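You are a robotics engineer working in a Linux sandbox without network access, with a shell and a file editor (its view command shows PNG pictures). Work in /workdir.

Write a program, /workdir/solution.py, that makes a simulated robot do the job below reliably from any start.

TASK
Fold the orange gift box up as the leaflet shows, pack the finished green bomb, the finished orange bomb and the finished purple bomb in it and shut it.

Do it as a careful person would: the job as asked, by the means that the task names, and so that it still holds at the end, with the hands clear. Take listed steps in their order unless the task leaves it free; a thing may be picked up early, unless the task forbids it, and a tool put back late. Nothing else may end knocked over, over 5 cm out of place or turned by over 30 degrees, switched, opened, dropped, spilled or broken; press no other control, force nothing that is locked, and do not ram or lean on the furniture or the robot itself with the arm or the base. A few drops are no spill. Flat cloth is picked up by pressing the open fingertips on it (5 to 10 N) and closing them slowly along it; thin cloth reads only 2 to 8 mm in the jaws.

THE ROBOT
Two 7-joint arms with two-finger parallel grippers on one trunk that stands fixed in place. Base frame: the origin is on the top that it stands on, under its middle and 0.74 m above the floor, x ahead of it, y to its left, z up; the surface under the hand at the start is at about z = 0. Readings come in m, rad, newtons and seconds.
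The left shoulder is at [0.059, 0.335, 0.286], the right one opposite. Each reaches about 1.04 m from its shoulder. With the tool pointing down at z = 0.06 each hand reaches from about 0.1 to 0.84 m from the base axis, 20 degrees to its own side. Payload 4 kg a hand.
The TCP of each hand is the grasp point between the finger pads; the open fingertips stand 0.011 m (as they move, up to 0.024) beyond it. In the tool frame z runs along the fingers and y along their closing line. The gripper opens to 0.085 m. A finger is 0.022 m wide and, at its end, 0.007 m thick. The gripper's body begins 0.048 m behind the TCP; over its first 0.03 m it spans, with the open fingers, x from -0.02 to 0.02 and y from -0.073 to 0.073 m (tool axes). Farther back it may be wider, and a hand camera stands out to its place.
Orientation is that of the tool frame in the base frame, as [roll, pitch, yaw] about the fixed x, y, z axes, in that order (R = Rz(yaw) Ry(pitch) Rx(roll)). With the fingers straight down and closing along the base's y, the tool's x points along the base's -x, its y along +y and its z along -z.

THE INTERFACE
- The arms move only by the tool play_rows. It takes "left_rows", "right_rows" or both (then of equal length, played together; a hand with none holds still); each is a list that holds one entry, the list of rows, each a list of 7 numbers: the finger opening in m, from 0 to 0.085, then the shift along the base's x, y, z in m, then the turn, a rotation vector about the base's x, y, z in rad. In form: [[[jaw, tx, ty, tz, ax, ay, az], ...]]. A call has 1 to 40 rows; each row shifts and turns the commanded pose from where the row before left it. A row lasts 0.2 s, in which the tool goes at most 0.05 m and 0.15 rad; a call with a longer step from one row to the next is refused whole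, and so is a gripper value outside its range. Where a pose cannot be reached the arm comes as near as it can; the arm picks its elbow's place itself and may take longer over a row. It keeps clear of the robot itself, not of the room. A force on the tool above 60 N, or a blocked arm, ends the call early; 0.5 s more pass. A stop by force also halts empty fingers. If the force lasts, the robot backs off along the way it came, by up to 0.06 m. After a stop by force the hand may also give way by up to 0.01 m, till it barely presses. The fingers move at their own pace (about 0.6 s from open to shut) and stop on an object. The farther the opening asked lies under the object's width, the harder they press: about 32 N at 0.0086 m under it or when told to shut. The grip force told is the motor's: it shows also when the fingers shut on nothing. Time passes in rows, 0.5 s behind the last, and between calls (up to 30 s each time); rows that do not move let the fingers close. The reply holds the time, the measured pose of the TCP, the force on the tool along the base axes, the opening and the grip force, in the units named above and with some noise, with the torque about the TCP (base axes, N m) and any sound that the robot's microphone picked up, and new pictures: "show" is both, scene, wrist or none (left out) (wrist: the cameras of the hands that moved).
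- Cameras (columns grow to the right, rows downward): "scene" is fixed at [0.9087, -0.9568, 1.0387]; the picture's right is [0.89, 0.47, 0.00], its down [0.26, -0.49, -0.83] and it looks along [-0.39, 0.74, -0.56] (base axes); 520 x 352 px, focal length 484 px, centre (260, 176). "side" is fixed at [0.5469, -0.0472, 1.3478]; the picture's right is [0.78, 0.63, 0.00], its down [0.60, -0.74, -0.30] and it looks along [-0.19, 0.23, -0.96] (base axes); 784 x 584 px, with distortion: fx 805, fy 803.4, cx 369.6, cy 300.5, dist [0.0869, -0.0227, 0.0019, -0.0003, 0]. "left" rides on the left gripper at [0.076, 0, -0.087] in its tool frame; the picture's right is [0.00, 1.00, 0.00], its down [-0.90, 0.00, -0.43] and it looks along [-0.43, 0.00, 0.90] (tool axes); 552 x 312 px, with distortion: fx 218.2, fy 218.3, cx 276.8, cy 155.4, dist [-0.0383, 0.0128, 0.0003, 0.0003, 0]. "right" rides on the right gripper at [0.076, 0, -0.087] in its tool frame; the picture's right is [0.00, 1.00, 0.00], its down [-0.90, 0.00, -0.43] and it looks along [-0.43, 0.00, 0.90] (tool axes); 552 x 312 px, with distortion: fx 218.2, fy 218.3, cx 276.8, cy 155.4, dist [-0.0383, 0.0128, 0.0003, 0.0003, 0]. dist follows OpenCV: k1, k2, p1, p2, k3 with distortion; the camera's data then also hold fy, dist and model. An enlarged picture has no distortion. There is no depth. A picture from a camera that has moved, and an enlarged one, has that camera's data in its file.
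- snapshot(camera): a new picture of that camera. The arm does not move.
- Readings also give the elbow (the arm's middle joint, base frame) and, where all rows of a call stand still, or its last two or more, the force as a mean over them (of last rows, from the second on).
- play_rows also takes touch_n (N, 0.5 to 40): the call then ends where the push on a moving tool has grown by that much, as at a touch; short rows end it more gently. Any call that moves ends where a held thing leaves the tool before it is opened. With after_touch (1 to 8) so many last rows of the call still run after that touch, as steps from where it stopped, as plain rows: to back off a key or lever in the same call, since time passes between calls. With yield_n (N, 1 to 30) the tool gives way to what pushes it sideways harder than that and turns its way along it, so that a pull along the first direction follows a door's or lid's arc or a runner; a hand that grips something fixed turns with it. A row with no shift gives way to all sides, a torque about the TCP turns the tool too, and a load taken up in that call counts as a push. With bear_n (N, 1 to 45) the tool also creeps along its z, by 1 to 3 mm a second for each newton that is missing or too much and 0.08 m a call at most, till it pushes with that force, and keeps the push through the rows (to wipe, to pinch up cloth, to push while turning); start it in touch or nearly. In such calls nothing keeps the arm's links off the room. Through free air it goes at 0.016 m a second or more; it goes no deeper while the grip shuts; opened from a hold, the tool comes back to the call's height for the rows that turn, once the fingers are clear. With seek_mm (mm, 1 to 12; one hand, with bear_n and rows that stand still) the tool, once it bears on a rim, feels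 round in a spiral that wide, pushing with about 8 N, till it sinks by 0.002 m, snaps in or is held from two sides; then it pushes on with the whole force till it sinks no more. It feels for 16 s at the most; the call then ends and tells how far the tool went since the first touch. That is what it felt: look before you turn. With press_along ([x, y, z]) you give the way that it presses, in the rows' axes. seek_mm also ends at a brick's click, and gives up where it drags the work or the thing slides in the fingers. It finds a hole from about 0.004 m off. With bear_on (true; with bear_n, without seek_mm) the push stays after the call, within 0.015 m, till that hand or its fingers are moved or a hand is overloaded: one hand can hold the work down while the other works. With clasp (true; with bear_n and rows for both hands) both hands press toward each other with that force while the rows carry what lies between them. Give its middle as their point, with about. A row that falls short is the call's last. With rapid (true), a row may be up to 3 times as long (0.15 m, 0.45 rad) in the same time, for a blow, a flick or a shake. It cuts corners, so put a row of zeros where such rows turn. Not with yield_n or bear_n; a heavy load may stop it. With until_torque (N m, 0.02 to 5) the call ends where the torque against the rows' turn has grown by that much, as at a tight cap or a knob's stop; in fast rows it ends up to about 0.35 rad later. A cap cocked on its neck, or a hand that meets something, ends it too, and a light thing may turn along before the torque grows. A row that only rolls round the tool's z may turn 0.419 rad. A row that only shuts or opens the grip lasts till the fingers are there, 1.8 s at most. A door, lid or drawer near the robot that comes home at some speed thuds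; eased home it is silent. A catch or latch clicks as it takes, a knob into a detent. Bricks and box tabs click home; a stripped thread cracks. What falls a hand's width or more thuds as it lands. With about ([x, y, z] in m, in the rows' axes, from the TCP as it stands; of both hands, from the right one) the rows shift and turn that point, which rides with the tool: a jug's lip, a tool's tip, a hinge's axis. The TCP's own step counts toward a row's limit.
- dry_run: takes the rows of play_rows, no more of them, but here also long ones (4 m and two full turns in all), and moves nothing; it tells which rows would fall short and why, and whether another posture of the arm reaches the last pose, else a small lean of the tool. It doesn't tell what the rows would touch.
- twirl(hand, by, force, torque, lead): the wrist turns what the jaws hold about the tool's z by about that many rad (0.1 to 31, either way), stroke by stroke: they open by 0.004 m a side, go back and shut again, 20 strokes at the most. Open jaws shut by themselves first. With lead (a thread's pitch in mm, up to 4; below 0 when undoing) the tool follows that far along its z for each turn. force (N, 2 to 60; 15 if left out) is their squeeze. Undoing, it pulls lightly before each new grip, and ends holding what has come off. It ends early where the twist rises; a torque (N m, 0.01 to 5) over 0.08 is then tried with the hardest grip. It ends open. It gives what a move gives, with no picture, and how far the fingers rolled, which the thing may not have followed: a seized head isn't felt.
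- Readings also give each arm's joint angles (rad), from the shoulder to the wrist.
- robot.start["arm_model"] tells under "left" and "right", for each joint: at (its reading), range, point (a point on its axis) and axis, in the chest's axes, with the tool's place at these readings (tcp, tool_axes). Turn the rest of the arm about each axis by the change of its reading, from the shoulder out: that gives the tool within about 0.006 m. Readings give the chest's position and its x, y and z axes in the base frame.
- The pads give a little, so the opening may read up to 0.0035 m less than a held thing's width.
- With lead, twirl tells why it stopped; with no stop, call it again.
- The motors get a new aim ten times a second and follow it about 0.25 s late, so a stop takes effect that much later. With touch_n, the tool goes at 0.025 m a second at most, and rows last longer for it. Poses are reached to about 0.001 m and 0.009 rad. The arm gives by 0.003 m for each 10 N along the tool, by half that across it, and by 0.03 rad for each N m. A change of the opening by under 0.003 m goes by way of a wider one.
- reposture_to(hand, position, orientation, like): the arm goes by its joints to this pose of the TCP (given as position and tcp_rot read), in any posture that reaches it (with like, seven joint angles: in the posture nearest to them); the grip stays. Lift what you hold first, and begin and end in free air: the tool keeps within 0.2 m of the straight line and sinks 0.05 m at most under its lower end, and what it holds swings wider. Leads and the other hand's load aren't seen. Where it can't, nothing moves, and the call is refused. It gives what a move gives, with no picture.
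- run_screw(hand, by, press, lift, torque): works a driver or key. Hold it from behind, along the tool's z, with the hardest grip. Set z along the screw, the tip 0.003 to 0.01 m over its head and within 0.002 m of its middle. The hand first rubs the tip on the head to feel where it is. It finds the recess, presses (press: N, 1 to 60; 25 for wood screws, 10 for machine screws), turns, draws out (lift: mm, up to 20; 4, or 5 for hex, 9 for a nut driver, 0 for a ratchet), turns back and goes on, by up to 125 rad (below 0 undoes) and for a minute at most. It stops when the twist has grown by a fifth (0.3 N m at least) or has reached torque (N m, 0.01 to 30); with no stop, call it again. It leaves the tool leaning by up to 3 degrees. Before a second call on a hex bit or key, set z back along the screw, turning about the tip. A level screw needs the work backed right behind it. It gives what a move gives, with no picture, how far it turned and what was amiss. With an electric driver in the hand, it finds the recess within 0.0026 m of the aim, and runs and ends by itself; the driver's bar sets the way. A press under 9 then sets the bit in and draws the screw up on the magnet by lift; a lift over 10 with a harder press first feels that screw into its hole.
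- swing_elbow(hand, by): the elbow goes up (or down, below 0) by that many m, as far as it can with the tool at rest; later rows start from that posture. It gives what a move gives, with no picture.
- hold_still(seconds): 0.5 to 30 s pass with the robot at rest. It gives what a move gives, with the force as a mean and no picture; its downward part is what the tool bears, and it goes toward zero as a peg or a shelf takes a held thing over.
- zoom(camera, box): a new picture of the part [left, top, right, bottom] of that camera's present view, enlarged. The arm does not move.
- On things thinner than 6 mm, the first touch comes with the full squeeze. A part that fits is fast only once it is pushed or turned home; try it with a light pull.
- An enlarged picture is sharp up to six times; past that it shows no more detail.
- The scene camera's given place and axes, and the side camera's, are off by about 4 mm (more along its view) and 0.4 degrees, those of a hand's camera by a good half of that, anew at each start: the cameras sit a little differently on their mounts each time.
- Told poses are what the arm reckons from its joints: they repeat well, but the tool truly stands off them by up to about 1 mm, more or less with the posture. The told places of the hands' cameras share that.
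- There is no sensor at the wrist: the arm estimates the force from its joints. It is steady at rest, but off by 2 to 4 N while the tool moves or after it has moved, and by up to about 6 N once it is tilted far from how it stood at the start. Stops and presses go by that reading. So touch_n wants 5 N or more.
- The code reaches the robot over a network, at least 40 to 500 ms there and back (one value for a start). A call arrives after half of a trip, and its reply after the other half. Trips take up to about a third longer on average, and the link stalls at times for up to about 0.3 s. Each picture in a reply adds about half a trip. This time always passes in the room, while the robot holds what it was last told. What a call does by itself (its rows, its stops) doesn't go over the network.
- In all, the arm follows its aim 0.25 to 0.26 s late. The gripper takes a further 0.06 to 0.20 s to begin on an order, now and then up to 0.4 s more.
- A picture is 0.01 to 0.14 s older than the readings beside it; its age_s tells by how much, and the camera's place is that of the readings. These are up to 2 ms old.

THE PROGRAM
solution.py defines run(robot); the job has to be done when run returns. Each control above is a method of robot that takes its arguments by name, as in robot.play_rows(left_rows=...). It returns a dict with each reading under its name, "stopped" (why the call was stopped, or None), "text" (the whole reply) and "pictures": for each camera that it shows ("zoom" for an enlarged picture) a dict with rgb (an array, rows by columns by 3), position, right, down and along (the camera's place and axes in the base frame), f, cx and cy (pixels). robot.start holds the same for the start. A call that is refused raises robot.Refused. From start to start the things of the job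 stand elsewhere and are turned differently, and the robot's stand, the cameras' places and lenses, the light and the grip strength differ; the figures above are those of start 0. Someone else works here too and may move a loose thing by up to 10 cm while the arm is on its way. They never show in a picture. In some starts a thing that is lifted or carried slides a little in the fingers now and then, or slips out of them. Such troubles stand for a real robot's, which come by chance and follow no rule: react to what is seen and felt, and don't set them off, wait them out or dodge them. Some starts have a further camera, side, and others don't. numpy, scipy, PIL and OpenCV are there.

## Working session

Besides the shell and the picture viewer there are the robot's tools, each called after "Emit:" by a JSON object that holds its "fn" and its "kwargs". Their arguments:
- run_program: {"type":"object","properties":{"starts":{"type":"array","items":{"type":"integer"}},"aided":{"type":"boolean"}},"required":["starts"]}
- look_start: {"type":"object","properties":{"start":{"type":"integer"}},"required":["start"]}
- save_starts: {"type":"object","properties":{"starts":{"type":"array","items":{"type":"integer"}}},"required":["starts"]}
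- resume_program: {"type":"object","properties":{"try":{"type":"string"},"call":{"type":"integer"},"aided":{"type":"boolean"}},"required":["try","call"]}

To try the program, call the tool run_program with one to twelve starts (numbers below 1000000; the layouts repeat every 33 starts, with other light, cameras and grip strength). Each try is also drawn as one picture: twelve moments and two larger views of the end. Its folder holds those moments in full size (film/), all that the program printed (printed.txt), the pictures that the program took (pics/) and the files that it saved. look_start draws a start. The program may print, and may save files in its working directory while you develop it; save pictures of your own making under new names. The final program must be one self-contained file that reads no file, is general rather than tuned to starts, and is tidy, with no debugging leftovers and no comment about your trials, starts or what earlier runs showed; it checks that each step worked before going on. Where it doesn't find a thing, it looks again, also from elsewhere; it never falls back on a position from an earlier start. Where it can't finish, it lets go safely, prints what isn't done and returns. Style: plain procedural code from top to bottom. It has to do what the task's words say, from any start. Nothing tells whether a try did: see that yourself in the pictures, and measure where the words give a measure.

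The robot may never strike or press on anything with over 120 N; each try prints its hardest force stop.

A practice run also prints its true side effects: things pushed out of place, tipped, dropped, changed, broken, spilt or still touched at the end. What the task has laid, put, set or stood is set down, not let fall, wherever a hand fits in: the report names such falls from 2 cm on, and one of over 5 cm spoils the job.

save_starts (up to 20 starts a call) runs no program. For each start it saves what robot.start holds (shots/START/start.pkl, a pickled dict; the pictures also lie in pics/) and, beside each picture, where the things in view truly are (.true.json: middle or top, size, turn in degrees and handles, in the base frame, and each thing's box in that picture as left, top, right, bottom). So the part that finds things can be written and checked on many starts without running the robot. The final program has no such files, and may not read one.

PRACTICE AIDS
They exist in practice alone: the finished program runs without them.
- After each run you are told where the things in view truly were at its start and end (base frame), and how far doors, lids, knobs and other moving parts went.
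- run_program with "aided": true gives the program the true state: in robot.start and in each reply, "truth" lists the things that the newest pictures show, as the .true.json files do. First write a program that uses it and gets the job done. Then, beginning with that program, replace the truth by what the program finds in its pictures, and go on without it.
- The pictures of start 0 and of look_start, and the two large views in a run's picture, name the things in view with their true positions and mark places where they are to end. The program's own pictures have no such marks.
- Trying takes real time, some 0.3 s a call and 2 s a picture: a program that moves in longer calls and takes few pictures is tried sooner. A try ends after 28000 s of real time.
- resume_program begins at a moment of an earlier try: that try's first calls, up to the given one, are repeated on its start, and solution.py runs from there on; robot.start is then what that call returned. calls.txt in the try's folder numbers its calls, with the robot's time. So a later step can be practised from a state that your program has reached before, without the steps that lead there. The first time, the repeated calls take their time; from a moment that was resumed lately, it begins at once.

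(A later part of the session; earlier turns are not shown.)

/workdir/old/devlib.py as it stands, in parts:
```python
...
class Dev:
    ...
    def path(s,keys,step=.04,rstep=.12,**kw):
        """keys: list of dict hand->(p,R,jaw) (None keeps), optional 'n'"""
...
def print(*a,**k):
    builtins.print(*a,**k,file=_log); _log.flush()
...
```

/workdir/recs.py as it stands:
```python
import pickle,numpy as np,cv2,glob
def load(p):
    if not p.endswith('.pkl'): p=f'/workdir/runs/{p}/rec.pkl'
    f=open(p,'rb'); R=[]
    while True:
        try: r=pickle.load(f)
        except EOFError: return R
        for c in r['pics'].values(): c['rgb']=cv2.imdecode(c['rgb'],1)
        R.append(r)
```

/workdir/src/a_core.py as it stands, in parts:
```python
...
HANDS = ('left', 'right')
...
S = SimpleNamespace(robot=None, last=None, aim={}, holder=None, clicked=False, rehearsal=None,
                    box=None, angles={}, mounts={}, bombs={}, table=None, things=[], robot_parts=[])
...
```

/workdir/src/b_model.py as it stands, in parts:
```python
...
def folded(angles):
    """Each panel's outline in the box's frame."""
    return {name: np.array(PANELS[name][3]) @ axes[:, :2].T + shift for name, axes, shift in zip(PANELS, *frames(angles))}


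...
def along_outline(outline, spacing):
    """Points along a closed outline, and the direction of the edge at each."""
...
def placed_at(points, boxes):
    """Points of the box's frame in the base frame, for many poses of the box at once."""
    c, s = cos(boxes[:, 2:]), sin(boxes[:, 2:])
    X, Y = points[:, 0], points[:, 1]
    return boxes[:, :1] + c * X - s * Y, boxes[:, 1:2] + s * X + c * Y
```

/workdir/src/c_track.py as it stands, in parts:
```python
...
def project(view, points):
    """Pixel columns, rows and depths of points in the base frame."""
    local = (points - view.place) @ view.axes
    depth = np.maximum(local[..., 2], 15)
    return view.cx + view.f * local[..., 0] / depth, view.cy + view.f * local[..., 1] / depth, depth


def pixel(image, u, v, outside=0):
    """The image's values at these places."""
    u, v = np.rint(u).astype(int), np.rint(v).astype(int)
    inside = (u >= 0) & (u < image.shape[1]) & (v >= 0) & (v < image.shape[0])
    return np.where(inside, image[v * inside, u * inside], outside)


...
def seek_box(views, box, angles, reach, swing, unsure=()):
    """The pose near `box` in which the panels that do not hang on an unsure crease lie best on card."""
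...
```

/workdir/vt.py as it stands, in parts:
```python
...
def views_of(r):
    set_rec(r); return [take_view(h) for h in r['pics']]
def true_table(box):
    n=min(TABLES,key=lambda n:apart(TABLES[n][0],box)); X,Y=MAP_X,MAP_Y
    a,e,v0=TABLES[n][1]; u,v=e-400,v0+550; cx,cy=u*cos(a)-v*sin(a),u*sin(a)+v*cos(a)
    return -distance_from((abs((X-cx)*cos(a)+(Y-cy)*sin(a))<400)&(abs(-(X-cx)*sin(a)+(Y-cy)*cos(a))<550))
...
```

```bash
cd /workdir && cat src/g_main.py aided.py src/dev.py mk.sh
```

```text
# ---------------------------------------------------------------- the job

WALLS_UP = {'front': 90, 'back': 90}
TRAY = {**WALLS_UP, **{(part, side): 90 for part in ('outer', 'top', 'inner') for side in (1, -1)}}


def angle(crease):
    return S.angles.get(crease, 0)


def held(hold, steps, creases):
    """Hold the box down, see where exactly it lies, do the steps, let go and see what the creases have come to."""
    before = S.box
    hold[0](*hold[1:])
    look()
    if apart(before, S.box) > 9:
        raise Failed('the box is no longer where it was')
    for step, *arguments in steps:
        step(*arguments)
    let_go()
    look(*creases)


def withdraw():
    """Open the fingers a little, take both hands straight up and away."""
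    S.holder = None
    for hand in HANDS:
        sync(hand)
    for attempt in range(3):
        try:
            play([{hand: shifted(S.aim[hand], gap=min(measured(hand)[2] + 12, 85)) for hand in HANDS} | {'rows': 3},
                  {hand: shifted(S.aim[hand], dz=max(300 - S.aim[hand][0][2], 0), gap=min(measured(hand)[2] + 12, 85)) for hand in HANDS}],
                 step=15, roughly=True)
            break
        except Failed:
            continue
    go_home()


def until(done, what, attempt, tries=4):
    """Repeat an attempt, which is told its number, until its result is seen."""
    for number in range(tries):
        if done():
            return
        try:
            attempt(number)
        except Failed as why:
            print(f'{what}: {why}; trying again')
            dbg('FAILED %s: %s' % (what, why))
            withdraw()
            look_from_above()
        dbg('== ' + what)
    if not done():
        raise Failed(what)


def raise_walls():
    """Stand the back and the front wall up. Returns the side of the box that the farther arm works on."""
    rooms = {side: room_for([(hold_back_wall, -side), (crease_front_wall, -side, 6), (crease_back_wall, -side), (hold_side_flap, side),
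                             (stand_back_wall, side), (fold_back_wall, side, 159), (fold_front_wall, side, 158)],
                            [{}, {'back': 25}, {'back': 60}, {'back': 155, 'lid': -10}]) for side in (1, -1)}
    side = max(rooms, key=lambda side: best_place(rooms[side])[2])

    def front_crease(number):
        make_room(rooms[side])
        held((hold_back_wall, -side), [(crease_front_wall, -side, 6 + 1.5 * number)], ['front'])

    def back_crease(number):
        make_room(rooms[side], False)
        held((hold_back_wall, -side), [(crease_back_wall, -side)], ['front', 'back', 'lid'])

    def back_wall(number):
        make_room(rooms[side], False)
        held((hold_side_flap, side), [(stand_back_wall, side)] * int(angle('back') < 50) + [(fold_back_wall, side, 158 + 2 * number)], ['back', 'lid'])

    def front_wall(number):
        make_room(rooms[side], False)
        held((hold_side_flap, side), [(fold_front_wall, side, 157 + 2 * number)], ['front'])

    until(lambda: angle('front') > 9, 'creasing the front wall', front_crease, 5)
    until(lambda: angle('back') > 11, 'creasing the back wall', back_crease)
    until(lambda: angle('back') > 87, 'standing the back wall up', back_wall)
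    until(lambda: angle('front') > 86, 'standing the front wall up', front_wall)
    return side


def turn_ears_in(side):
    def attempt(number):
        hold, step = (hold_floor, side), (fold_ears, side, {end: 165 + 3 * number for end in (1, -1) if angle(('ear', side, end)) < 84})
        make_room(room_for([hold, step], [S.angles]))
        held(hold, [step], [('ear', side, 1), ('ear', side, -1), 'front', 'back'])

    until(lambda: min(angle(('ear', side, end)) for end in (1, -1)) > 84, 'turning the ears in', attempt)


def make_side_wall(side):
    hold, parts = (hold_floor, side, 36, 16, 4), [(part, side) for part in ('outer', 'top', 'inner')]
    room = room_for([hold, (crease_side, side, 7), (square_front_wall, side), (square_back_wall, side, 88), (roll_side, side)],
                    [S.angles, {**S.angles, ('outer', side): 50}])

    def crease(number):
        make_room(room)
        held(hold, [(crease_side, side, 7 + 1.5 * number)], parts[:1] + ['front', 'back'])

    def square(number):
        make_room(room, False)
        aim = 88.5 + number * (2 if angle('back') < 88 else -4)
        steps = [(square_front_wall, side)] * int(angle('front') < 87.5) + [(square_back_wall, side, aim)] * int(abs(angle('back') - 88.3) > 1.8)
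        held(hold, steps, ['front', 'back'])

    def roll(number):
        until(lambda: angle('front') >= 87.5 and abs(angle('back') - 88.3) <= 1.8, 'squaring the walls', square)
        make_room(room, False)
        held(hold, [(roll_side, side)], parts + ['front', 'back'])

    until(lambda: angle(('outer', side)) > 8, 'creasing a side flap', crease, 5)
    until(lambda: sum(map(angle, parts)) > 260 and S.clicked, 'rolling a side wall', roll, 1)


def turn_wing_in(side):
    def attempt(number):
        hold, step = (hold_floor, side, 22, 50), (fold_wing, side, 171 + 3 * number)
        make_room(room_for([hold, step], [S.angles]))
        held(hold, [step], [('wing', side)])

    until(lambda: angle(('wing', side)) > 88, 'turning a wing in', attempt)


def bend_tuck(side):
    def attempt(number):
        hold, step = (hold_floor, side, 22, 50), (crease_tuck, side)
        make_room(room_for([hold, step], [S.angles, {**S.angles, 'lid': -58}]))
        held(hold, [step], ['lid', 'tuck'])

    until(lambda: angle('tuck') > 30, 'creasing the tuck', attempt, 2)


def in_box(colour):
    X, Y, Z = to_box(S.bombs[colour])
    return abs(X) < 90 and abs(Y) < 40


def pack_and_shut():
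    rooms = {side: room_for([(reach_in, 1), (reach_in, -1), (tuck_in, side, -28, 45), (press_lid, side)], [S.angles])
             for side in (1, -1)}
    side = max(rooms, key=lambda side: best_place(rooms[side])[2])
    for colour, place in (('green', 1), ('orange', -1), ('purple', 0)):
        def attempt(number):
            make_room(rooms[side])
            pack(colour, place)
            find_bomb(colour, None)

        until(lambda: in_box(colour), f'packing the {colour} bomb', attempt)

    def tuck(number):
        make_room(rooms[side])
        tuck_in(side, angle('lid') + angle('back') - 90, angle('tuck'))
        look('lid', 'tuck')

    def shut(number):
        until(lambda: angle('lid') > 50 and angle('lid') + angle('tuck') > 158, 'tucking the flap in', tuck)
        make_room(rooms[side], False)
        press_lid(side)
        look('lid', 'tuck')

    until(lambda: angle('lid') > 86 and angle('tuck') > 75, 'shutting the lid', shut, 3)


def run(robot):
    begin(robot)
    try:
        go_home()
        survey()
        side = raise_walls()
        turn_ears_in(side)
        turn_ears_in(-side)
        make_side_wall(-side)
        make_side_wall(side)
        turn_wing_in(side)
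        turn_wing_in(-side)
        bend_tuck(-side)
        pack_and_shut()
    except Failed as why:
        print('Not done:', why)
        withdraw()
    dbg_end()
# ---- development: truth instead of vision, pictures recorded
import pickle
TABLES={0: ([319.0, 187.0, 115.0], (0, 472, -408)), 1: ([263.0, -156.0, 58.0], (0, 476, -696)), 2: ([229.0, -287.0, 95.0], (0, 432, -660)), 3: ([397.0, -177.0, 58.0], (0, 512, -648)), 4: ([291.0, -233.0, 76.0], (0, 476, -708)), 5: ([339.0, 110.0, 88.0], (0, 472, -404)), 6: ([310.0, -227.0, 61.0], (0, 468, -696)), 7: ([344.0, -185.0, 91.0], (0, 472, -696)), 8: ([363.0, -229.0, 93.0], (0, 476, -700)), 9: ([231.0, -212.0, 112.0], (0, 480, -700)), 10: ([182.0, -135.0, 119.0], (0, 376, -716)), 11: ([246.0, -229.0, 49.0], (0, 424, -660)), 12: ([285.0, -223.0, 134.0], (0, 476, -696)), 13: ([309.0, -44.0, 117.0], (0, 476, -604)), 14: ([204.0, -101.0, 58.0], (-45, 372, -508)), 15: ([275.0, -306.0, 68.0], (0, 416, -712)), 16: ([305.0, -148.0, 85.0], (0, 432, -660)), 17: ([243.0, -214.0, 109.0], (0, 472, -700)), 18: ([138.0, 99.0, -89.0], (0, 730, -500)), 19: ([272.0, -184.0, 61.0], (0, 472, -700)), 20: ([262.0, -105.0, 122.0], (0, 420, -660)), 21: ([296.0, 146.0, 101.0], (0, 476, -404)), 22: ([247.0, -147.0, 120.0], (0, 372, -704)), 23: ([290.0, 143.0, 70.0], (0, 476, -404)), 24: ([352.0, -108.0, 115.0], (0, 472, -708)), 25: ([168.0, -54.0, 68.0], (-45, 368, -504)), 26: ([182.0, -82.0, -151.0], (0, 424, -556)), 27: ([312.0, -199.0, 120.0], (0, 412, -712)), 28: ([175.0, -195.0, 59.0], (-45, 372, -505)), 29: ([231.0, -112.0, 67.0], (-45, 372, -505)), 30: ([141.0, 80.0, -81.0], (0, 730, -520)), 31: ([252.0, -91.0, 78.0], (0, 372, -712)), 32: ([316.0, -106.0, 67.0], (0, 528, -596))}
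NAMES={'front':'front wall','back':'back wall','lid':'lid','tuck':'tuck flap'}
for _s,_n in((1,'right'),(-1,'left')):
    NAMES.update({('ear',_s,1):_n+' back ear',('ear',_s,-1):_n+' front ear',('wing',_s):_n+' lid wing',('outer',_s):_n+' outer wall',('top',_s):_n+' wall top',('inner',_s):_n+' inner wall'})
REC=[]
def true_state():
    t=T['orange gift box']
    return dict(box=np.array([t['centre'][0]*1000,t['centre'][1]*1000,t['yaw']],float),tilt=t['tilt'],angles={k:T[n]['now'] for k,n in NAMES.items() if n in T},
        bombs={c:1000*np.array(T[f'finished {c} bomb']['centre']) for c in('green','orange','purple') if f'finished {c} bomb' in T},
        fine={k:np.array(T[n]['centre'])*1000 for k,n in NAMES.items() if n in T and not LOCAL})
def record(tag,hands=HANDS,arg=None):
    pics={}; fresh=set()
    for h in hands:
        if LOCAL: dbg_note(S.last); continue
        r=dbg_note(S.robot.snapshot(camera=h)); p=dict(r['pictures'][h]); p['rgb']=cv2.imencode('.png',np.asarray(p['rgb']))[1]; pics[h]=p
        t=r.get('truth') or []; t=t.get('things',t) if isinstance(t,dict) else t
        fresh|={x['name'].replace('orange gift box ','') for x in t}
    st=true_state()
    REC.append(dict(tag=tag,arg=arg,pics=pics,truth=st,fresh=[k for k,n in NAMES.items() if n in fresh],prior=(None if S.box is None else np.array(S.box),dict(S.angles)),
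        hands={h:measured(h) for h in HANDS},joints={h:S.last[h+'_joint angles'] for h in HANDS},holder=bool(S.holder)))
    if not LOCAL:
        with open('rec.pkl','ab') as f: pickle.dump(REC[-1],f)
    return st
def look(*creases):
    st=record('look',[h for h in HANDS if not S.holder or h!=S.holder[0]],creases); S.box=st['box']; S.angles=st['angles']
    miss=[c for c in creases if c not in REC[-1]['fresh']]
    pass
def above(x,y,yaw=0):
    return {h:world_pose([np.clip(x,300,450),np.clip(y,-280,280)+k*150,370],pointing_down(k*yaw),85) for h,k in zip(HANDS,(1,-1))}
def look_from_above():
    x,y,_=to_world([0,59,0]); play([above(x+45,y)]); st=record('above'); S.box=st['box']; S.angles=st['angles']; true_things(st)
def find_bomb(colour,hand):
    st=record('bomb',[hand] if hand else HANDS,colour); true_things(st)
def true_things(st):
    S.bombs=st['bombs']; out=[p for p in S.bombs.values() if abs(to_box(p)[0])>100 or abs(to_box(p)[1])>50]
    if out and S.things: S.things[0]=(np.min([disc(*p[:2],30) for p in out],0),74)
def survey():
    dbg_note(S.robot.start)
    for key in ({h:world_pose([440,k*180,410],pointing_down(0),85) for h,k in zip(HANDS,(1,-1))},):
        play([key]); st=record('survey')
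    S.box=st['box']; S.angles=st['angles']; X,Y=MAP_X,MAP_Y
    n=min(TABLES,key=lambda n:apart(TABLES[n][0],S.box)); log('layout',n)
    def rect(cx,cy,a,hu,hv): return (abs((X-cx)*cos(a)+(Y-cy)*sin(a))<hu)&(abs(-(X-cx)*sin(a)+(Y-cy)*cos(a))<hv)
    a,e,v0=TABLES[n][1]; u,v=e-400,v0+550
    S.table=-distance_from(rect(u*cos(a)-v*sin(a),u*sin(a)+v*cos(a),a,400,550))
    B=S.bombs=st['bombs']; w=B['purple']-B['green']
    S.things=[(np.min([disc(*p[:2],30) for p in B.values()],0),74),(distance_from(rect(*B['orange'][:2],angle_of(*w[:2]),140,60)),13)]
    if n in(18,30): cx,cy,a={18:(571,-46,-104),30:(568,135,-94)}[n]; S.things.append((distance_from(rect(cx,cy,a,265,90)),280))
    S.robot_parts=[(np.minimum(np.minimum(disc(60,330,55),disc(60,-330,55)),disc(0,0,35)),400)]
    x,y,_=to_world([0,59,0])
    for yaw in (0,60,-60):
        play([above(x+45*cos(yaw),y,yaw)]); record('calibrate')
    play([above(x+45,y)])
def dbg_end():
    dbg('end'); log('clock',S.last['clock'],{c:to_box(p).round() for c,p in true_state()['bombs'].items()})
    if not LOCAL: dbg_look(0,0,50,170); dbg_quiet()
# ---- development only
import builtins
np.set_printoptions(precision=1,suppress=True,linewidth=200)
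_log=open('log.txt','w'); T={}; ONLY=[]; CAM={}
def log(*a): builtins.print(*a,file=_log); _log.flush()
def dbg_note(r):
    for l in (r.get('text') or '').split('\n'):
        if 'click' in l or 'thud' in l or 'crack' in l: log('  SOUND',l[:200])
    t=r.get('truth')
    if t:
        if isinstance(t,dict): t=t.get('things',t)
        for x in t: T[x['name'].replace('orange gift box ','')]=x
    return r
def dbg_stop(why):
    if ('changed by' not in why and ('held thing' not in why or S.bombs and A().get('TF',0)>30)) or 'other arm' in why: log('  STOP',why[:200], [l for l in S.last['text'].split('\n') if 'short' in l][0][:300] if 'reach' in why else '')
def A(): return {''.join(w[0] for w in k.split()).upper():v['now'] for k,v in T.items() if 'now' in v and (not ONLY or ''.join(w[0] for w in k.split()).upper() in ONLY)}
def brief():
    if 'orange gift box' not in T: return ''
    b=T['orange gift box']
    return f"[{b['centre'][0]*1000:.0f} {b['centre'][1]*1000:.0f} {b['yaw']:.0f}"+(f" t{b['tilt']}" if b['tilt'] else '')+'] '+' '.join(f'{k}={v:.0f}' for k,v in sorted(A().items()) if abs(v)>1.5)
def dbg(t,h=None,q=False):
    if S.rehearsal is not None: return
    s=''
    if h:
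        s=f"{h[0]} {tip(h).round(0)} F{force(h).round(0)} g{measured(h)[2]:.0f}".replace('. ',' ').replace('.]',']')
        if q: s+=' q'+str(np.degrees(S.last[h+'_joint angles']).round().astype(int))
    log(t,' '.join(s.split()),brief())
def true_box():
    t=T['orange gift box']; S.box=np.array([t['centre'][0]*1000,t['centre'][1]*1000,t['yaw']],float)
def dbg_all():
    r=dbg_note(S.robot.snapshot(camera='side')); CAM['side']=r['pictures']['side']
def dbg_look(X=0,Y=0,Z=60,half=200,cam='scene'):
    if cam not in CAM: CAM[cam]=(S.robot.start.get('pictures') or {}).get(cam) or S.robot.snapshot(camera=cam)['pictures'][cam]
    c=CAM[cam]; P=to_world([X,Y,Z])/1000-c['position']; z=P@c['along']
    u=c['cx']+c['f']*(P@c['right'])/z; v=c['cy']+c['f']*(P@c['down'])/z
    H,W=c['rgb'].shape[:2]; a=half/1000*c['f']/z; b=a*H/W
    dbg_note(S.robot.zoom(camera=cam,box=[int(max(0,u-a)),int(max(0,v-b)),int(min(W,u+a)),int(min(H,v+b))]))
def dbg_view(*a,**k): pass
def dbg_save(n): pass
LOCAL=False
def dbg_quiet():
    if not LOCAL: S.robot.zoom(camera='left',box=[270,0,280,6])
#!/bin/bash
# development build: sources + dev helpers + experiment
cat src/[a-y]_*.py src/dev.py "$@" > solution.py; python3 -m py_compile solution.py
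```

```bash
cd /workdir && cat src/d_fold.py
```

```text
# ---------------------------------------------------------------- folding
# In these steps `side` is the side of the box that the working hand comes from; the other hand holds the box.

def lift_edge(hand, edge, length, squeeze):
    """Crease a flat flap by pressing a fingertip against its end and raising it, first a little and then far.

    edge(r, z) is the pose with the finger's side r from the crease and z over the table."""
    move(hand, [edge(length + 8, 100), edge(length + 8, 30), edge(length + 8, 10)])
    level = np.clip(tip(hand)[2], -2.5, 2) if touch(hand, edge(length + 8, -6)) else -3
    dbg('touched', hand)
    r, path = length - squeeze, []
    for top, rest in ((14, 4), (46, 16)):
        arc = [edge(r * cos(a), level + r * sin(a)) for a in range(2, top + 1, 2)]
        path += [(edge(length + 6, level - 1.5), 2), (edge(r, level - 1.5), 5), (edge(r, level + 1), 2)] + arc + [(arc[-1], 8)]
        path += arc[-2:rest // 2 - 2:-1] + [(edge(length + 8, level + r * sin(rest)), 6), edge(length + 8, level + 3)]
    move(hand, path)
    dbg('lifted', hand)


def front_edge(side, r, z):
    return at(side, 40, -51 - r, z, fwd=1.5, x=-11)


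def hold_back_wall(side):
    hand, pose = arm(-side), at(-side, -30, 100, 0, yaw=0, lean=30)
    hold_down(hand, pose, [shifted(pose, dz=100)])


def crease_front_wall(side, squeeze):
    lift_edge(arm(side), lambda r, z: front_edge(side, r, z), 68, squeeze)
    move(arm(side), [front_edge(side, 76, 100), ready(side)])


def crease_back_wall(side):
    """Curl the floor up by the front wall while the back wall is held down."""
    def curl(floor):
        wall, overlap = 18 + 1.25 * floor, np.interp(floor, [0, 20], [16, 22])
        return front_edge(side, 102 * cos(floor) - 102 + 66 * cos(wall), max(102 * sin(floor) + 68 * sin(wall) - overlap, 4))

    path = [curl(a) for a in range(0, 58, 3)]
    move(arm(side), [front_edge(side, 80, 100), front_edge(side, 80, 20), front_edge(side, 76, 4)] + path + [(path[-1], 5)]
         + path[:6:-2] + [front_edge(side, 75, 100), ready(side)])


def hold_side_flap(side):
    hand, pose = arm(-side), at(-side, 175, 0, 0, yaw=0, lean=25, gap=72)
    hold_down(hand, pose, [shifted(pose, dz=130)], 42)


def behind_wall(side, X, Y, Z, back=0):
    return at(side, X, Y, Z, 180, 10, -back, y=-7)


def stand_back_wall(side):
    """Swing the back wall and the lid up by the root of the lid's wing."""
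    def push(a):
        if a <= 80:
            return behind_wall(side, 110, 51 + 164 * cos(a), 160 * sin(a) - 24)
        return behind_wall(side, 110, 52 + 136 * cos(a), 2 + 136 * sin(a))

    move(arm(side), [behind_wall(side, 130, 222, 170), behind_wall(side, 110, 226, 130), behind_wall(side, 110, 226, 16)]
         + [push(a) for a in range(14, 123, 4)] + [push(a) for a in range(114, 49, -8)] + [behind_wall(side, 112, 222, 110)])
    dbg('stood', arm(side))


def fold_back_wall(side, top):
    """Fold the back wall far over, so that it springs back to upright."""
    def push(a):
        return behind_wall(side, 50, 52 + 52 * cos(a), 2 + 52 * sin(a), np.interp(a, [110, 150], [20, 10]))

    hand = arm(side)
    under = [behind_wall(side, 60, 215, 30), behind_wall(side, 50, 150, 35, 5), behind_wall(side, 50, 100, 45, 15)]
    move(hand, [behind_wall(side, 112, 222, 110), behind_wall(side, 112, 222, 30), under[0]]
         + [(pose, 5) for pose in under[1:] + [push(90)]] + [push(a) for a in [*range(95, 131, 5), *np.linspace(132, top, 10)]])
    wait(22)
    dbg('held', hand)
    move(hand, [push(a) for a in np.arange(top - 3, 89, -6)] + under[:0:-1]
         + [behind_wall(side, 60, 170, 130), behind_wall(side, 220, 170, 170), ready(side)])


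def fold_front_wall(side, top):
    def push(a):
        along, height = (52 * cos(a), 2 + 52 * sin(a)) if a > 90 else (65 * cos(a), max(68 * sin(a) - 16, 4))
        return at(side, 30, -52 - along, height, fwd=np.interp(a, [90, 150], [0, 12]), x=-11)

    hand = arm(side)
    move(hand, [at(side, 60, -132, 130, x=-11), at(side, 30, -132, 40, x=-11), at(side, 30, -132, 4, x=-11)]
         + [push(a) for a in [*range(12, 139, 6), *np.linspace(140, top, 7)]])
    wait(22)
    dbg('held', hand)
    move(hand, [push(a) for a in np.arange(top, 60, -12)] + [at(side, 40, -100, 130), ready(side)])


def hold_floor(side, X=20, gap=66, lean=0):
    """Reach into the box from the front with the other hand and press its floor down, X off the middle."""
    pose = at(-side, X, 3, 0, lean=lean, fwd=16, gap=gap)
    hold_down(arm(-side), pose, [at(-side, X + 20, -80, 170, fwd=16, gap=gap), backed(pose, 100)], 42)


def fold_ear(side, end, top):
    """Sweep the ear of the back (end 1) or front (end -1) wall into the box and press it over.

    The fingertip pushes near the ear's foot, so that the wall is not tipped, and the hand lies low to pass the lid's wing."""
    def pose(X, Y, a=0):
        fwd = np.interp(a, [20, 110], [-5, 22] if end > 0 else [5, 0])
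        yaw = np.interp(a, [100, 150], [-90, -110]) if end > 0 else -90
        return at(side, X, end * Y, np.interp(a, [60, 110], [13, 15]), yaw, np.interp(a, [60, 110], [55, 50]), fwd)

    def push(a):
        along, off = np.interp(a, [0, 30, 80, 150], [36, 36, 32, 36]), 11 * abs(cos(a)) + 4.5 * abs(sin(a)) + 1.25
        return pose(104 + along * cos(a) + off * sin(a), 51 - along * sin(a) + off * cos(a), a)

    hand = arm(side)
    move(hand, [pose(178, 20), pose(175, 104), pose(137, 104), (pose(137, 75), 2)] + [push(a) for a in np.linspace(0, top, 15)])
    wait(6)
    dbg('ear', hand)
    move(hand, [push(a) for a in np.linspace(top - 15, 80, 5)] + [pose(178, 20, 60)])


def fold_ears(side, tops):
    """Fold the ears of one side; tops maps an ear's end to the angle that it is pressed over to."""
    hand, beside = arm(side), at(side, 190, -10, 110, lean=50, fwd=10)
    move(hand, [beside])
    for end, top in tops.items():
        fold_ear(side, end, top)
    move(hand, [beside, ready(side)])


def square_front_wall(side):
    """Push the front wall in until its ears stand on the floor."""
    def pose(X, Y, Z):
        return at(side, X, Y, Z, lean=50, fwd=12)

    move(arm(side), [pose(170, -70, 110), pose(135, -95, 50), pose(92, -85, 50), (pose(92, -61, 50), 6), (pose(92, -61, 50), 5),
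                     (pose(92, -85, 50), 5), pose(170, -85, 110), ready(side)])


def square_back_wall(side, to):
    """Set the back wall to this angle by pinching the lid's wing."""
    def pose(Z, gap):
        return at(side, 132 + 0.27 * (Z - 124), 51 + Z * cos(to), Z, yaw=0, lean=15, fwd=to - 90, gap=gap)

    move(arm(side), [at(side, 190, 10, 220, yaw=0, lean=15, gap=85), pose(200, 85), pose(124, 85), (pose(124, 0), 12), (pose(124, 0), 6),
                     (pose(124, 30), 8), pose(200, 40), at(side, 190, 10, 220, yaw=0, lean=15), ready(side)])


def crease_side(side, squeeze):
    def edge(r, z):
        return at(side, 107 + r, -22, z, 180, lean=-1.5, x=11)

    lift_edge(arm(side), edge, 141.5, squeeze)
    move(arm(side), [edge(155, 130), ready(side)])


def roll_side(side):
    """Stand a creased side flap up and roll its inner wall over the ears until the tab sits in its slot."""
    def rolling(roll):
        """The inner finger bears on the inner wall; from 90 degrees on the outer one backs the outer wall."""
        d = np.interp(roll, [0, 90, 150, 180], [42, 44, 44, 35])
        X = 107 - 5.9 * sin(roll / 2) - d * sin(roll) + 1.25 * cos(roll)
        Z = 69.75 + 5.9 * cos(roll / 2) + d * cos(roll) + 1.25 * sin(roll)
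        lean = np.interp(roll, [0, 30, 80, 145, 175], [0, 0, 28, 8, 0])
        corner = np.interp(roll + lean, [0, 45, 70, 90, 110], [13, 11, 7, 4, 0])
        gap = np.interp(roll, [0, 40, 80], [0, 70, 76]) if roll <= 80 else (108.5 + np.interp(roll, [80, 120], [10, 0]) - X) / cos(lean)
        return at(side, X, -10, Z, lean=lean, gap=gap, y=gap / 2 + corner)

    hand = arm(side)
    move(hand, [at(side, 270, -10, 130), at(side, 270, -10, 10)]
         + [at(side, 107 + 137 * cos(a), -10, max(137 * sin(a) - 22, 6), y=13) for a in range(8, 89, 4)])
    dbg('edge', hand)
    for rolls in (range(10, 81, 10), range(90, 121, 10), range(130, 151, 5), range(155, 166, 5), range(170, 181, 5)):
        move(hand, [rolling(a) for a in rolls])
    dbg('rolled', hand)
    S.clicked = False
    for Z in (35, 22, 12):
        move(hand, [at(side, 103, -10, Z, gap=14), (at(side, 104, -10, Z), 6), (at(side, 104, -10, Z, gap=20), 3), at(side, 104, -10, 86, gap=20),
                    (at(side, 102, -10, 82), 3), (at(side, 102, -10, 66), 8)])
        dbg('pressed', hand)
        move(hand, [(at(side, 102, -10, 86), 2), (at(side, 102, -10, 86, gap=40), 3)])
        if S.clicked:
            break
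        move(hand, [at(side, 100, -10, 40, gap=40)])
    move(hand, [at(side, 104, -10, 110, gap=40), at(side, 150, -50, 160, gap=40), ready(side)])


def fold_wing(side, top):
    """Sweep a wing of the lid forward and press it over, so that it stays turned inward."""
    def pose(X, Y):
        return at(side, X, Y, 112, lean=52, fwd=10)

    def push(a):
        along, off = 47, 11 * abs(cos(a)) + 4.5 * abs(sin(a)) + 1.25
        return pose(96.3 + along * cos(a) + off * sin(a), 51 - along * sin(a) + off * cos(a))

    hand = arm(side)
    move(hand, [pose(200, 0), pose(195, 95), pose(150, 95)] + [push(a) for a in np.linspace(-20, top, 16)])
    wait(5)
    move(hand, [push(a) for a in np.arange(top - 13, 70, -13)] + [pose(200, -10), ready(side)])


def crease_tuck(side, back=58, forward=35):
    """Pinch the tuck and bend it forward while the lid goes back."""
    def grip(share, gap=0., s=14):
        lid, a = -back * share, forward * share
        axes = turn(z=S.box[2]) @ turn(x=a) @ turn(y=side * 15) @ pointing_down(0 if side > 0 else 180)
        return world_pose(to_world([side * 42, 51 - 98.9 * sin(lid) - s * sin(a), 69.45 + 98.9 * cos(lid) + s * cos(a)]), axes, gap)

    hand, aside = arm(side), at(side, 200, -10, 270, yaw=0, lean=15)
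    move(hand, [aside, grip(0, 50, 85), grip(0, 50), (grip(0), 5)])
    move(hand, [grip(share) for share in np.linspace(0.05, 1, 20)])
    wait(12)
    dbg('bent', hand)
    move(hand, [grip(share) for share in np.linspace(0.95, 0.5, 8)] + [(grip(0.5, 50), 4), grip(0.5, 50, 85), aside, ready(side)])
```

```bash
cd /workdir && cat src/d_place.py src/e_pack.py src/f_shut.py
```

```text
# ---------------------------------------------------------------- where to work

# Balls that cover a hand: x, y and the distance behind the fingertips in the tool frame, and the radius.
HAND_BALLS = np.array([[0, 0, 8, 13], [0, 0, 45, 28], [0, 42, 78, 24], [0, -42, 78, 24], [0, 0, 130, 45], [80, 0, 122, 24],
                       [55, 25, 172, 30], [55, -25, 172, 30], [0, 0, 230, 45], [0, 0, 333, 50]], float)


def rehearse(steps):
    """The poses, in the box's frame, that each side's hand takes in these steps, and the spots that are pressed on."""
    kept = S.box, S.aim, S.holder
    S.box, S.aim, S.rehearsal = (0, 0, 90), dict(S.aim), []
    for step, *arguments in steps:
        step(*arguments)
    poses = {side: [(to_box(key[arm(side)][0]), turn(z=-90) @ key[arm(side)][1], key[arm(side)][2])
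                    for key in S.rehearsal if arm(side) in key] for side in (1, -1)}
    pressed = [to_box(key['pressed']) for key in S.rehearsal if 'pressed' in key]
    (S.box, S.aim, S.holder), S.rehearsal = kept, None
    return poses, pressed


def thinned(rows, size):
    """One of the rows for each cell of that size."""
    return rows[np.unique(np.round(rows / size), axis=0, return_index=True)[1]]


def reach_margin(hand, tcp, fingers, camera):
    """How far, in mm or quarter degrees, an arm with its elbow up is from the limits of its elbow and wrist."""
    def dot(a, b):
        return (a * b).sum(-1, keepdims=True)

    reach = tcp - WRIST_BACK * fingers - SHOULDER[hand]
    length = np.sqrt(dot(reach, reach))
    out = reach / length
    up = [0, 0, 1] - out * out[..., 2:]
    run = np.clip((UPPER_ARM ** 2 - FOREARM ** 2 + length ** 2) / (2 * length), -UPPER_ARM, UPPER_ARM)
    forearm = (reach - run * out - up * np.sqrt((UPPER_ARM ** 2 - run ** 2) / dot(up, up))) / FOREARM
    bend = np.degrees(np.arccos(np.clip(dot(forearm, fingers), -1, 1)))
    roll = np.degrees(np.arccos(np.clip(dot(forearm, camera) / (sin(bend) + 1e-6), -1, 1)))
    return np.min([length - 250, 720 - length, 4 * (112 - bend), 4 * (bend - 8), 4 * (168 - roll)], 0)[..., 0]


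def clearance(x, y, z, radius, obstacles):
    """How far balls stay from the obstacles."""
    return np.min([np.maximum(on_map(distance, x, y), z - height) - radius for distance, height in obstacles], 0).min(-1)


def hand_room(hand, tcp, axes, obstacles):
    """How much room a hand and its arm have at these places of the TCP."""
    balls = tcp[..., None, :] + (HAND_BALLS[:, :3] * [1, 1, -1] + [0, 0, 24]) @ axes.T
    return np.minimum(clearance(*np.moveaxis(balls, -1, 0), HAND_BALLS[:, 3], obstacles), reach_margin(hand, tcp, axes[:, 2], axes[:, 0]))


def card_points(shapes):
    """Points along the card's edges, for each of these sets of crease angles."""
    return thinned(np.concatenate([along_outline(outline, 25)[0] for angles in shapes for outline in folded(angles).values()]), 20)


def card_room(boxes, card):
    """How far the card stays from other things; lying flat it passes under the robot."""
    room = clearance(*placed_at(card, boxes), card[:, 2], 5, S.things)
    raised = card[card[:, 2] > 10]
    return np.minimum(room, clearance(*placed_at(raised, boxes), raised[:, 2], -5, S.robot_parts)) if len(raised) else room


def table_room(boxes, pressed=()):
    support = np.array([[90, 25, 0], [-90, 25, 0], [90, -25, 0], [-90, -25, 0], *pressed])
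    return on_map(S.table, *placed_at(support, boxes)).min(-1) - 5


def room_for(steps, shapes):
    """A function that tells, for poses of the box, the least room that these steps have (-inf once it is under `least`)."""
    def turned(vectors, boxes, shift):
        x, y = placed_at(vectors, boxes * [shift, shift, 1])
        return np.stack([x, y, np.broadcast_to(vectors[:, 2], x.shape)], -1)

    def arm_room(boxes, side, wrists):
        room = np.zeros(len(boxes))
        for hand in HANDS:
            mine = (side * sin(boxes[:, 2]) > 0) == (hand == 'left')
            room[mine] = reach_margin(hand, turned(wrists[:, :3], boxes[mine], 1), turned(wrists[:, 3:6] / 300, boxes[mine], 0),
                                      turned(wrists[:, 6:] / 100, boxes[mine], 0)).min(-1)
        return room

    def ball_room(boxes, balls):
        return clearance(*placed_at(balls, boxes), balls[:, 2], balls[:, 3], S.things + S.robot_parts)

    poses, pressed = rehearse(steps)
    limits = [(table_room, pressed), (card_room, card_points(shapes))]
    for side in (1, -1):
        wrists = np.array([[*tcp, *(300 * axes[:, 2]), *(100 * axes[:, 0])] for tcp, axes, _ in poses[side]])
        balls = np.concatenate([np.c_[tcp + (HAND_BALLS[:, :3] * [1, 1, -1] + [0, 0, 24]) @ axes.T, HAND_BALLS[:, 3]]
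                                for tcp, axes, _ in poses[side]])
        limits += [(arm_room, side, thinned(wrists, 40)), (ball_room, thinned(balls, 20))]

    def room(boxes, least=-np.inf):
        margin = np.full(len(boxes), 99.)
        for limit, *arguments in limits:
            left = np.flatnonzero(margin > -np.inf)
            margin[left] = np.minimum(margin[left], limit(boxes[left], *arguments))
            margin[margin < least] = -np.inf
        return margin
    return room


def lattice(*ranges):
    return np.stack(np.meshgrid(*ranges), -1).reshape(-1, len(ranges)).astype(float)


def apart(a, b):
    """How far two poses of the box lie apart, as its outer parts feel it."""
    step = np.asarray(a) - b
    return np.sqrt(step[..., 0] ** 2 + step[..., 1] ** 2 + (2.6 * wrap(step[..., 2])) ** 2)


def best_place(room):
    """The best pose of the box, the room that it leaves and its worth."""
    def ranked(boxes, least):
        margin = room(boxes, least)
        worth = np.minimum(margin, 26) - 0.06 * abs(wrap(boxes[:, 2] - 90)) - 0.02 * apart(boxes, S.box)
        order = np.argsort(-worth)
        return boxes[order], margin[order], worth[order]

    for least in (10, -25, -150):
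        boxes, margin, worth = ranked(lattice(range(130, 520, 15), range(-360, 361, 20), range(-175, 180, 10)), least)
        if margin[0] > -np.inf:
            break
    around = lattice(range(-10, 11, 5), range(-12, 13, 6), range(-6, 7, 3))
    return tuple(column[0] for column in ranked((boxes[:8, None] + around).reshape(-1, 3), margin[0]))


# ---------------------------------------------------------------- moving the box

def park(hand):
    """A hand's place out of the other's way."""
    return world_pose([330, 1.55 * SHOULDER[hand][1], 300], pointing_down(0))


def other(hand):
    return HANDS[hand == 'left']


def make_pushes():
    """Pushes on the flat blank's edges: the panel, the spot, the way into the card, and the blank's move after each stretch."""
    middle, radius, stretches = np.array([0., 59., 0.]), 150., np.array([0, 8, 16, 28, 44, 62, 82, 105, 130])
    pushes = []
    for side in (1, -1):
        for panel, X, Y, inward in (
                ('front', 30, -119, 90), ('front', 80, -119, 90), (('ear', side, -1), 151.5, -84, 180), (('ear', side, 1), 151.5, 84, 180),
                (('inner', side), 188, -49, 90), (('inner', side), 228, -47, 90), (('inner', side), 188, 49, -90),
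                (('inner', side), 228, 47, -90), (('inner', side), 248.5, -28, 180), (('inner', side), 248.5, 28, 180),
                (('wing', side), 158, 179, 180), (('wing', side), 135, 201, -110), ('tuck', 94, 245, 180), ('tuck', 45, 282, -90)):
            spot, normal = np.array([side * X, Y, 0.]), np.array([side * cos(inward), sin(inward), 0.])
            for slant in (-14, 0, 14):
                way = turn(z=slant) @ normal
                spin = np.cross(spot - middle, way)[2] / radius ** 2
                moves = [[*(middle + t * np.sinc(spin * t / 2 / np.pi) * turn(z=np.degrees(spin * t / 2)) @ way
                            - turn(z=np.degrees(spin * t)) @ middle)[:2], np.degrees(spin * t)]
                         for t in stretches / np.hypot(1, spin * radius)]
                pushes.append((panel, spot, normal, moves))
    return pushes


def composed(boxes, moves):
    """Poses of the box after moves given in its own frame."""
    c, s = cos(boxes[..., 2]), sin(boxes[..., 2])
    return boxes + np.stack(np.broadcast_arrays(c * moves[..., 0] - s * moves[..., 1], s * moves[..., 0] + c * moves[..., 1], moves[..., 2]), -1)


def plan_push(goal):
    """The first of a few pushes that bring the blank nearest to the goal: the hand, the spot, the way in and the blank's poses."""
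    shape, card = folded(S.angles), card_points([S.angles])
    _, spots, normals, moves = map(np.array, zip(*[(0, *push[1:]) for push in make_pushes() if shape[push[0]][:, 2].max() < 4]))
    fingers = (spots - 14 * normals)[:, None]
    least = min(card_room(S.box[None], card)[0] - 2, 8)
    beam, firsts, best = S.box[None], None, (apart(S.box, goal), None)
    for depth in range(1, 8):
        boxes = composed(beam[:, None, None], moves)
        tips = composed(boxes, fingers) * [1, 1, 0]
        free = (card_room(boxes.reshape(-1, 3), card) > least) & (table_room(boxes.reshape(-1, 3)) > 0)
        free = free.reshape(boxes.shape[:3]) & (on_map(S.table, tips[..., 0], tips[..., 1]) > 14)
        rooms = np.minimum.accumulate([np.minimum(hand_room(hand, tips + [0, 0, 24], pointing_down(0), S.things + S.robot_parts),
                                                  reach_margin(hand, tips + [0, 0, 160], *pointing_down(0).T[[2, 0]])) for hand in HANDS], -1)
        free = np.logical_and.accumulate(free, -1) & (rooms.max(0) > 8)
        free[..., 0] = False
        found = np.argwhere(free)
        if not len(found):
            break
        found = found[np.argsort(apart(boxes[free], goal))]
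        found = found[np.sort(np.unique(np.round(boxes[tuple(found.T)] / [30, 30, 12]), axis=0, return_index=True)[1])[:14]]
        firsts = [firsts[i] if firsts else (HANDS[rooms[:, i, j, k].argmax()], spots[j], normals[j], boxes[i, j, :k + 1]) for i, j, k in found]
        beam = boxes[tuple(found.T)]
        best = min(best, (apart(beam[0], goal) + 6 * depth, firsts[0]), key=lambda plan: plan[0])
        if apart(beam[0], goal) < 10:
            break
    return best[1]


def push_blank(hand, spot, normal, boxes):
    def finger(box, off=0., z=-1.):
        way = turn(z=box[2]) @ normal
        return world_pose(to_world(spot, box) - way * (off + 11 * abs(way[0]) + 7 * abs(way[1])) + [0, 0, z], pointing_down(0))

    hover = max(card_points([S.angles])[:, 2].max() + 30, 130)
    play([{other(hand): park(other(hand))}, {hand: finger(boxes[0], 6, hover)}])
    move(hand, [finger(boxes[0], 6, 25), (finger(boxes[0], 6), 4)] + [finger(box) for box in boxes] + [finger(boxes[-1], 4)], step=7)
    move(hand, [finger(boxes[-1], 4, hover)])
    S.box = boxes[-1]
    dbg('pushed to %s' % S.box, hand)


def carry(goal):
    """Slide the box to the goal, holding it by its front wall."""
    def grip(box, side, yaw, Z, gap):
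        return world_pose(to_world([side * 30, -51, Z], box), pointing_down(box[2] + yaw), gap)

    way = S.box + np.linspace(0, 1, 7)[:, None] * [*(goal - S.box)[:2], wrap(goal[2] - S.box[2])]
    hand, side, yaw = max(((hand, side, yaw) for hand in HANDS for side in (1, -1) for yaw in (0, 180)), key=lambda choice: min(
        hand_room(choice[0], *grip(box, *choice[1:], 45, 0)[:2], S.things + S.robot_parts) for box in way))
    play([{other(hand): park(other(hand))}, {hand: grip(way[0], side, yaw, 200, 36)}])
    move(hand, [grip(way[0], side, yaw, 45, 36), (grip(way[0], side, yaw, 45, 0), 6)])
    move(hand, [grip(box, side, yaw, 47, 0) for box in way] + [grip(way[-1], side, yaw, 45, 0)], step=12)
    move(hand, [(grip(way[-1], side, yaw, 45, 36), 4), grip(way[-1], side, yaw, 200, 36)])
    S.box = way[-1]
    dbg('carried to %s' % S.box, hand)


def make_room(room, strict=True):
    """Push or carry the box until the coming steps have room, and bring the hands to its sides."""
    goal, margin, _ = (S.box, 0, 0) if room(S.box[None])[0] > 10 else best_place(room)
    needed = min(margin, 20) - (5 if strict else 14)
    dbg('room %.0f, %.0f at %s' % (room(S.box[None])[0], margin, goal))
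    for count in range(16):
        if room(S.box[None])[0] > needed - count / 2:
            break
        if S.angles.get('front', 0) > 70:
            carry(goal)
            break
        push = plan_push(goal)
        if not push:
            break
        push_blank(*push)
        look_from_above()
    play([{arm(side): ready(side) for side in (1, -1)}])
    look()


# ---------------------------------------------------------------- packing

BOMB_RADIUS = 25.5


def around_bomb(centre, axes, gap):
    """The pose with the pads' ends just past a bomb's middle."""
    return world_pose(centre + 3.5 * axes[:, 2], axes, gap)


def way_in(X, fwd, gap):
    """The poses that bring a bomb over the front wall and down onto the box's floor."""
    axes = at(1, 0, 0, 0, fwd=fwd)[1]
    return [around_bomb(to_world([X, Y, Z]), axes, gap) for Y, Z in ((-110, 150), (-8, 138), (-3, 62), (-3, 27))]


def reach_in(side):
    move(arm(side), way_in(0, 0, 50) + way_in(0, 20, 50))


def choose_grip(centre, X):
    """The hand, its lean and its axes at the bomb that suit both the picking and the putting."""
    def worth(choice):
        hand, fwd, axes = choice
        tall = [thing for thing in S.things if thing[1] > 100] + S.robot_parts
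        poses = [around_bomb(centre + [0, 0, z], axes, 50) for z in (0, 120)] + way_in(X, fwd, 50)
        swing = abs(split(hand, poses[0])[1] - split(hand, poses[-1])[1])
        return min(40, *(hand_room(hand, *pose[:2], tall) for pose in poses)) - 0.5 * fwd - 0.03 * swing - 0.01 * abs(centre[1] - SHOULDER[hand][1])

    return max(((hand, fwd, turn(z=yaw) @ at(1, 0, 0, 0, fwd=fwd)[1]) for hand in HANDS for fwd in (0, 10, 20) for yaw in range(-180, 180, 10)), key=worth)


def holds_bomb(hand):
    return 46 < measured(hand)[2] < 56 and S.last[hand + '_grip_force'] > 1.5


def pack(colour, side):
    """Pick a bomb up, set it down near the box's middle and slide it to that side (0: leave it there)."""
    hand, fwd, axes = choose_grip(S.bombs[colour], 15 * side)
    dbg('grip %s %s %s %.0f' % (colour, hand, fwd, angle_of(*axes[:2, 0])))
    play([{other(hand): park(other(hand))}, {hand: shifted(S.aim[hand], dz=max(240 - S.aim[hand][0][2], 0))},
          {hand: around_bomb(S.bombs[colour] + [0, 0, 170], axes, 72)}])
    for height in (170, 60):
        for _ in range(3):
            aimed = S.bombs[colour]
            move(hand, [around_bomb(aimed + [0, 0, height], axes, 72)])
            find_bomb(colour, hand)
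            if np.linalg.norm(S.bombs[colour] - aimed) < 10:
                break
            move(hand, [around_bomb(aimed + [0, 0, 170], axes, 72)])
    centre = S.bombs[colour]
    move(hand, [around_bomb(centre + [0, 0, 45], axes, 72), (around_bomb(centre, axes, 72), 5), (around_bomb(centre, axes, 56), 3)])
    for gap in (52, 48, 45):
        move(hand, [(shifted(S.aim[hand], gap=gap), 4)])
        dbg('closed %s' % S.last[hand + '_grip_force'], hand)
        if S.last[hand + '_grip_force'] > 3:
            break
    path = way_in(15 * side, fwd, gap)
    if not holds_bomb(hand) or move(hand, [(shifted(S.aim[hand], dz=15), 3), shifted(S.aim[hand], dz=115)], carrying=True):
        raise Failed(f'the {colour} bomb was not picked up')
    if move(hand, path[:2], step=30, carrying=True) or not holds_bomb(hand):
        raise Failed(f'the {colour} bomb slipped')
    move(hand, [path[2], (path[3], 6)], step=25, carrying=True)
    dbg('down', hand)
    move(hand, [(shifted(path[3], gap=gap + 6), 3), shifted(path[1], gap=gap + 6)])
    if side:
        def finger(X, Z):
            return at(side, X, 0, Z, fwd=fwd, y=-7)

        move(hand, [finger(-25, 135), finger(-25, 17), (finger(31, 17), 10), finger(20, 17), finger(0, 135)])
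    move(hand, [shifted(path[0], gap=0)])


# ---------------------------------------------------------------- shutting
# The hand of `side` works on the lid, while a fingertip of the other hand backs the box.

def backstop(side, X, Y):
    return at(-side, X, Y, 44, lean=62, fwd=-11, x=11)


def way_behind(side):
    return [at(-side, 200, -20, 100, lean=58), backstop(side, 160, 68), backstop(side, 66, 68)]


def on_tuck(lid, tuck, s):
    """Y and Z of the spot on the tuck's outer face that lies s from its crease."""
    a = lid + tuck
    return np.array([53 - 98.9 * sin(lid) - s * sin(a) + 1.25 * cos(a), 69.45 + 98.9 * cos(lid) + s * cos(a) + 1.25 * sin(a)])


def bend_lid(side, lid0, tuck0):
    """Bring the lid forward and the tuck in with one fingertip, on the tuck's end and then on its face, and hold them so."""
    def finger(a):
        tuck = np.interp(a, [lid0 + tuck0, max(lid0 + tuck0 + 10, 60), 90, 140], [tuck0, 75, 93, 121])
        fwd = np.interp(a, [40, 110, 160], [-28, 0, 8])
        s, x = (63, 10) if a - fwd < 90 else (42, -11)
        return at(side, -50, *on_tuck(a - tuck, tuck, s), lean=5, fwd=fwd, x=x)

    hand, stopper, first, way = arm(side), arm(-side), lid0 + tuck0, way_behind(side)
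    play([{hand: at(side, 200, -40, 260), stopper: way[0]}, {hand: at(side, -50, -10, 270, lean=5), stopper: way[1]}])
    move(hand, [shifted(finger(first - 12), dz=40)] + [(finger(first - a), 2) for a in (12, 8, 4, 0)]
         + [finger(a) for a in np.arange(first + 3, 101, 3)])
    dbg('upright', hand)
    play([{stopper: way[2]}, {stopper: backstop(side, 66, 53), 'rows': 5}] + [{hand: finger(a)} for a in range(102, 167, 3)] + [{'rows': 30}])
    dbg('bent', hand)
    move(hand, [(at(side, -50, -85, 110, lean=5), 10), at(side, -45, -90, 180, lean=5), at(side, 100, -80, 220, lean=8)])
    play([{stopper: pose} for pose in way[::-1]] + [{hand: ready(side), stopper: ready(-side)}])


def shut_lid(side, lid0, tuck0):
    """With the open hand astride the lid's edge, the front finger guides the tuck inside the front wall and the rear one presses the lid home."""
    def astride(front, rear):
        span = np.subtract(rear, front)
        return at(side, -35, *(front + span / 2), yaw=0, lean=3, fwd=angle_of(*span), gap=np.hypot(*span))

    def guiding(lid, tuck, s, gap=84):
        fwd = np.interp(lid + tuck, [90, 170, 187], [-10, 12, 20])
        return astride(on_tuck(lid, tuck, s), on_tuck(lid, tuck, s) + gap * np.array([cos(fwd), sin(fwd)]))

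    def on_lid(lid):
        return np.array([51 - 43 * sin(lid) + 1.25 * cos(lid), 69.45 + 43 * cos(lid) + 1.25 * sin(lid)])

    hand, stopper, way, entry = arm(side), arm(-side), way_behind(side), min(max(lid0, 48), 62)
    start = guiding(min(lid0, 62) - 4, tuck0 - 10, 45)
    play([{hand: at(side, 100, -40, 240, yaw=0, gap=84), stopper: way[0]}, {hand: shifted(start, dz=220 - start[0][2]), stopper: way[1]},
          {stopper: way[2]}, {stopper: backstop(side, 66, 53), 'rows': 5}, {hand: start}])
    move(hand, [guiding(min(lid0, 62) * (1 - t * t) + entry * t * t, tuck0 + (121 - tuck0) * t, 45 - 9 * t) for t in np.linspace(0, 1, 22)])
    dbg('entry', hand)
    move(hand, [guiding(lid, 121, 36, 84 - 30 * t) for t, lid in zip(np.linspace(0, 1, 10), np.linspace(entry, 65, 10))])
    dbg('inside', hand)
    move(hand, [(astride([-62, 77], on_lid(68)), 8)])
    dbg('handed over', hand)
    move(hand, [(astride([-68, 72], on_lid(84)), 6), (astride([-68, 64], on_lid(96)), 6)])
    dbg('home', hand)
    move(hand, [(astride([-51, 63], on_lid(96)), 6), (astride([-51, 63], on_lid(96)), 40)])
    dbg('held', hand)
    move(hand, [(astride([-64, 64], on_lid(96)), 4), (astride([-64, 85], [8, 85]), 8), astride([-64, 160], [8, 160])])
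    play([{stopper: pose} for pose in way[::-1]] + [{hand: ready(side), stopper: ready(-side)}])
```

```bash
cd /workdir && cat > vt1.py <<'EOF'
from vt import *
import sys
runs=[os.path.basename(os.path.dirname(p)) for p in sorted(glob.glob('runs/*/rec.pkl'))]
print(runs)
for run in runs:
    R=load(run)
    if R[0]['tag']!='survey': continue
    S.mounts={h:np.zeros(6) for h in HANDS}; S.table=true_table(R[0]['truth']['box']); S.angles={}
    V=views_of(R[0]); tb=R[0]['truth']['box']
    pts=np.concatenate([0.93 * along_outline(outline, 32)[0] + 0.07 * outline.mean(0) for name, outline in folded({}).items()])
    def cover(boxes):
        spots = np.stack(np.broadcast_arrays(*placed_at(pts, boxes), pts[:, 2]), -1)
        return sum(pixel(view.card, *project(view, spots)[:2]).mean(-1) for view in V) / len(V)
    b=seek_box(V,np.array([300.,0,0]),{},400,180)
    print(run,tb,b,cover(np.array([tb,b])))
EOF
python3 vt1.py
```

```text
['049_start0', '049_start16', '049_start6', '049_start7', '050_start0', '050_start10', '050_start6', '057_start46', '057_start47', '057_start51', '057_start54', '057_start55', '057_start58', '057_start59', '057_start63', '058_start6']
049_start0 [319. 187. 115.] [277.  109.   13.5] [0.6 0.5]
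049_start16 [ 305. -148.   85.] [ 306. -152.   84.] [0.6 0.6]
049_start6 [ 310. -227.   61.] [ 309.  -228.    61.5] [0.7 0.7]
049_start7 [ 344. -185.   91.] [ 343.  -183.    90.5] [0.7 0.7]
050_start0 [319. 187. 115.] [314. 192. 116.] [0.7 0.7]
050_start10 [ 182. -135.  119.] [ 149.  -209.     7.5] [0.4 0.4]
050_start6 [ 310. -227.   61.] [ 309.  -228.    61.5] [0.7 0.7]
057_start46 [309. -44. 117.] [ 252.  -109.    13.5] [0.6 0.6]
057_start47 [ 204. -101.   58.] [ 197.  -106.    55.5] [0.5 0.5]
057_start51 [138.  99. -89.] [234.   54.   42.5] [0.5 0.5]
057_start54 [296. 146. 101.] [223. 100. -28.] [0.6 0.5]
057_start55 [ 247. -147.  120.] [ 260.  -152.   122.5] [0.5 0.6]
057_start58 [168. -54.  68.] [163. -63.  68.] [0.5 0.5]
057_start59 [ 182.  -82. -151.] [ 203.  -174.   -53.5] [0.6 0.6]
057_start63 [141.  80. -81.] [246.  49.  41.] [0.6 0.5]
```

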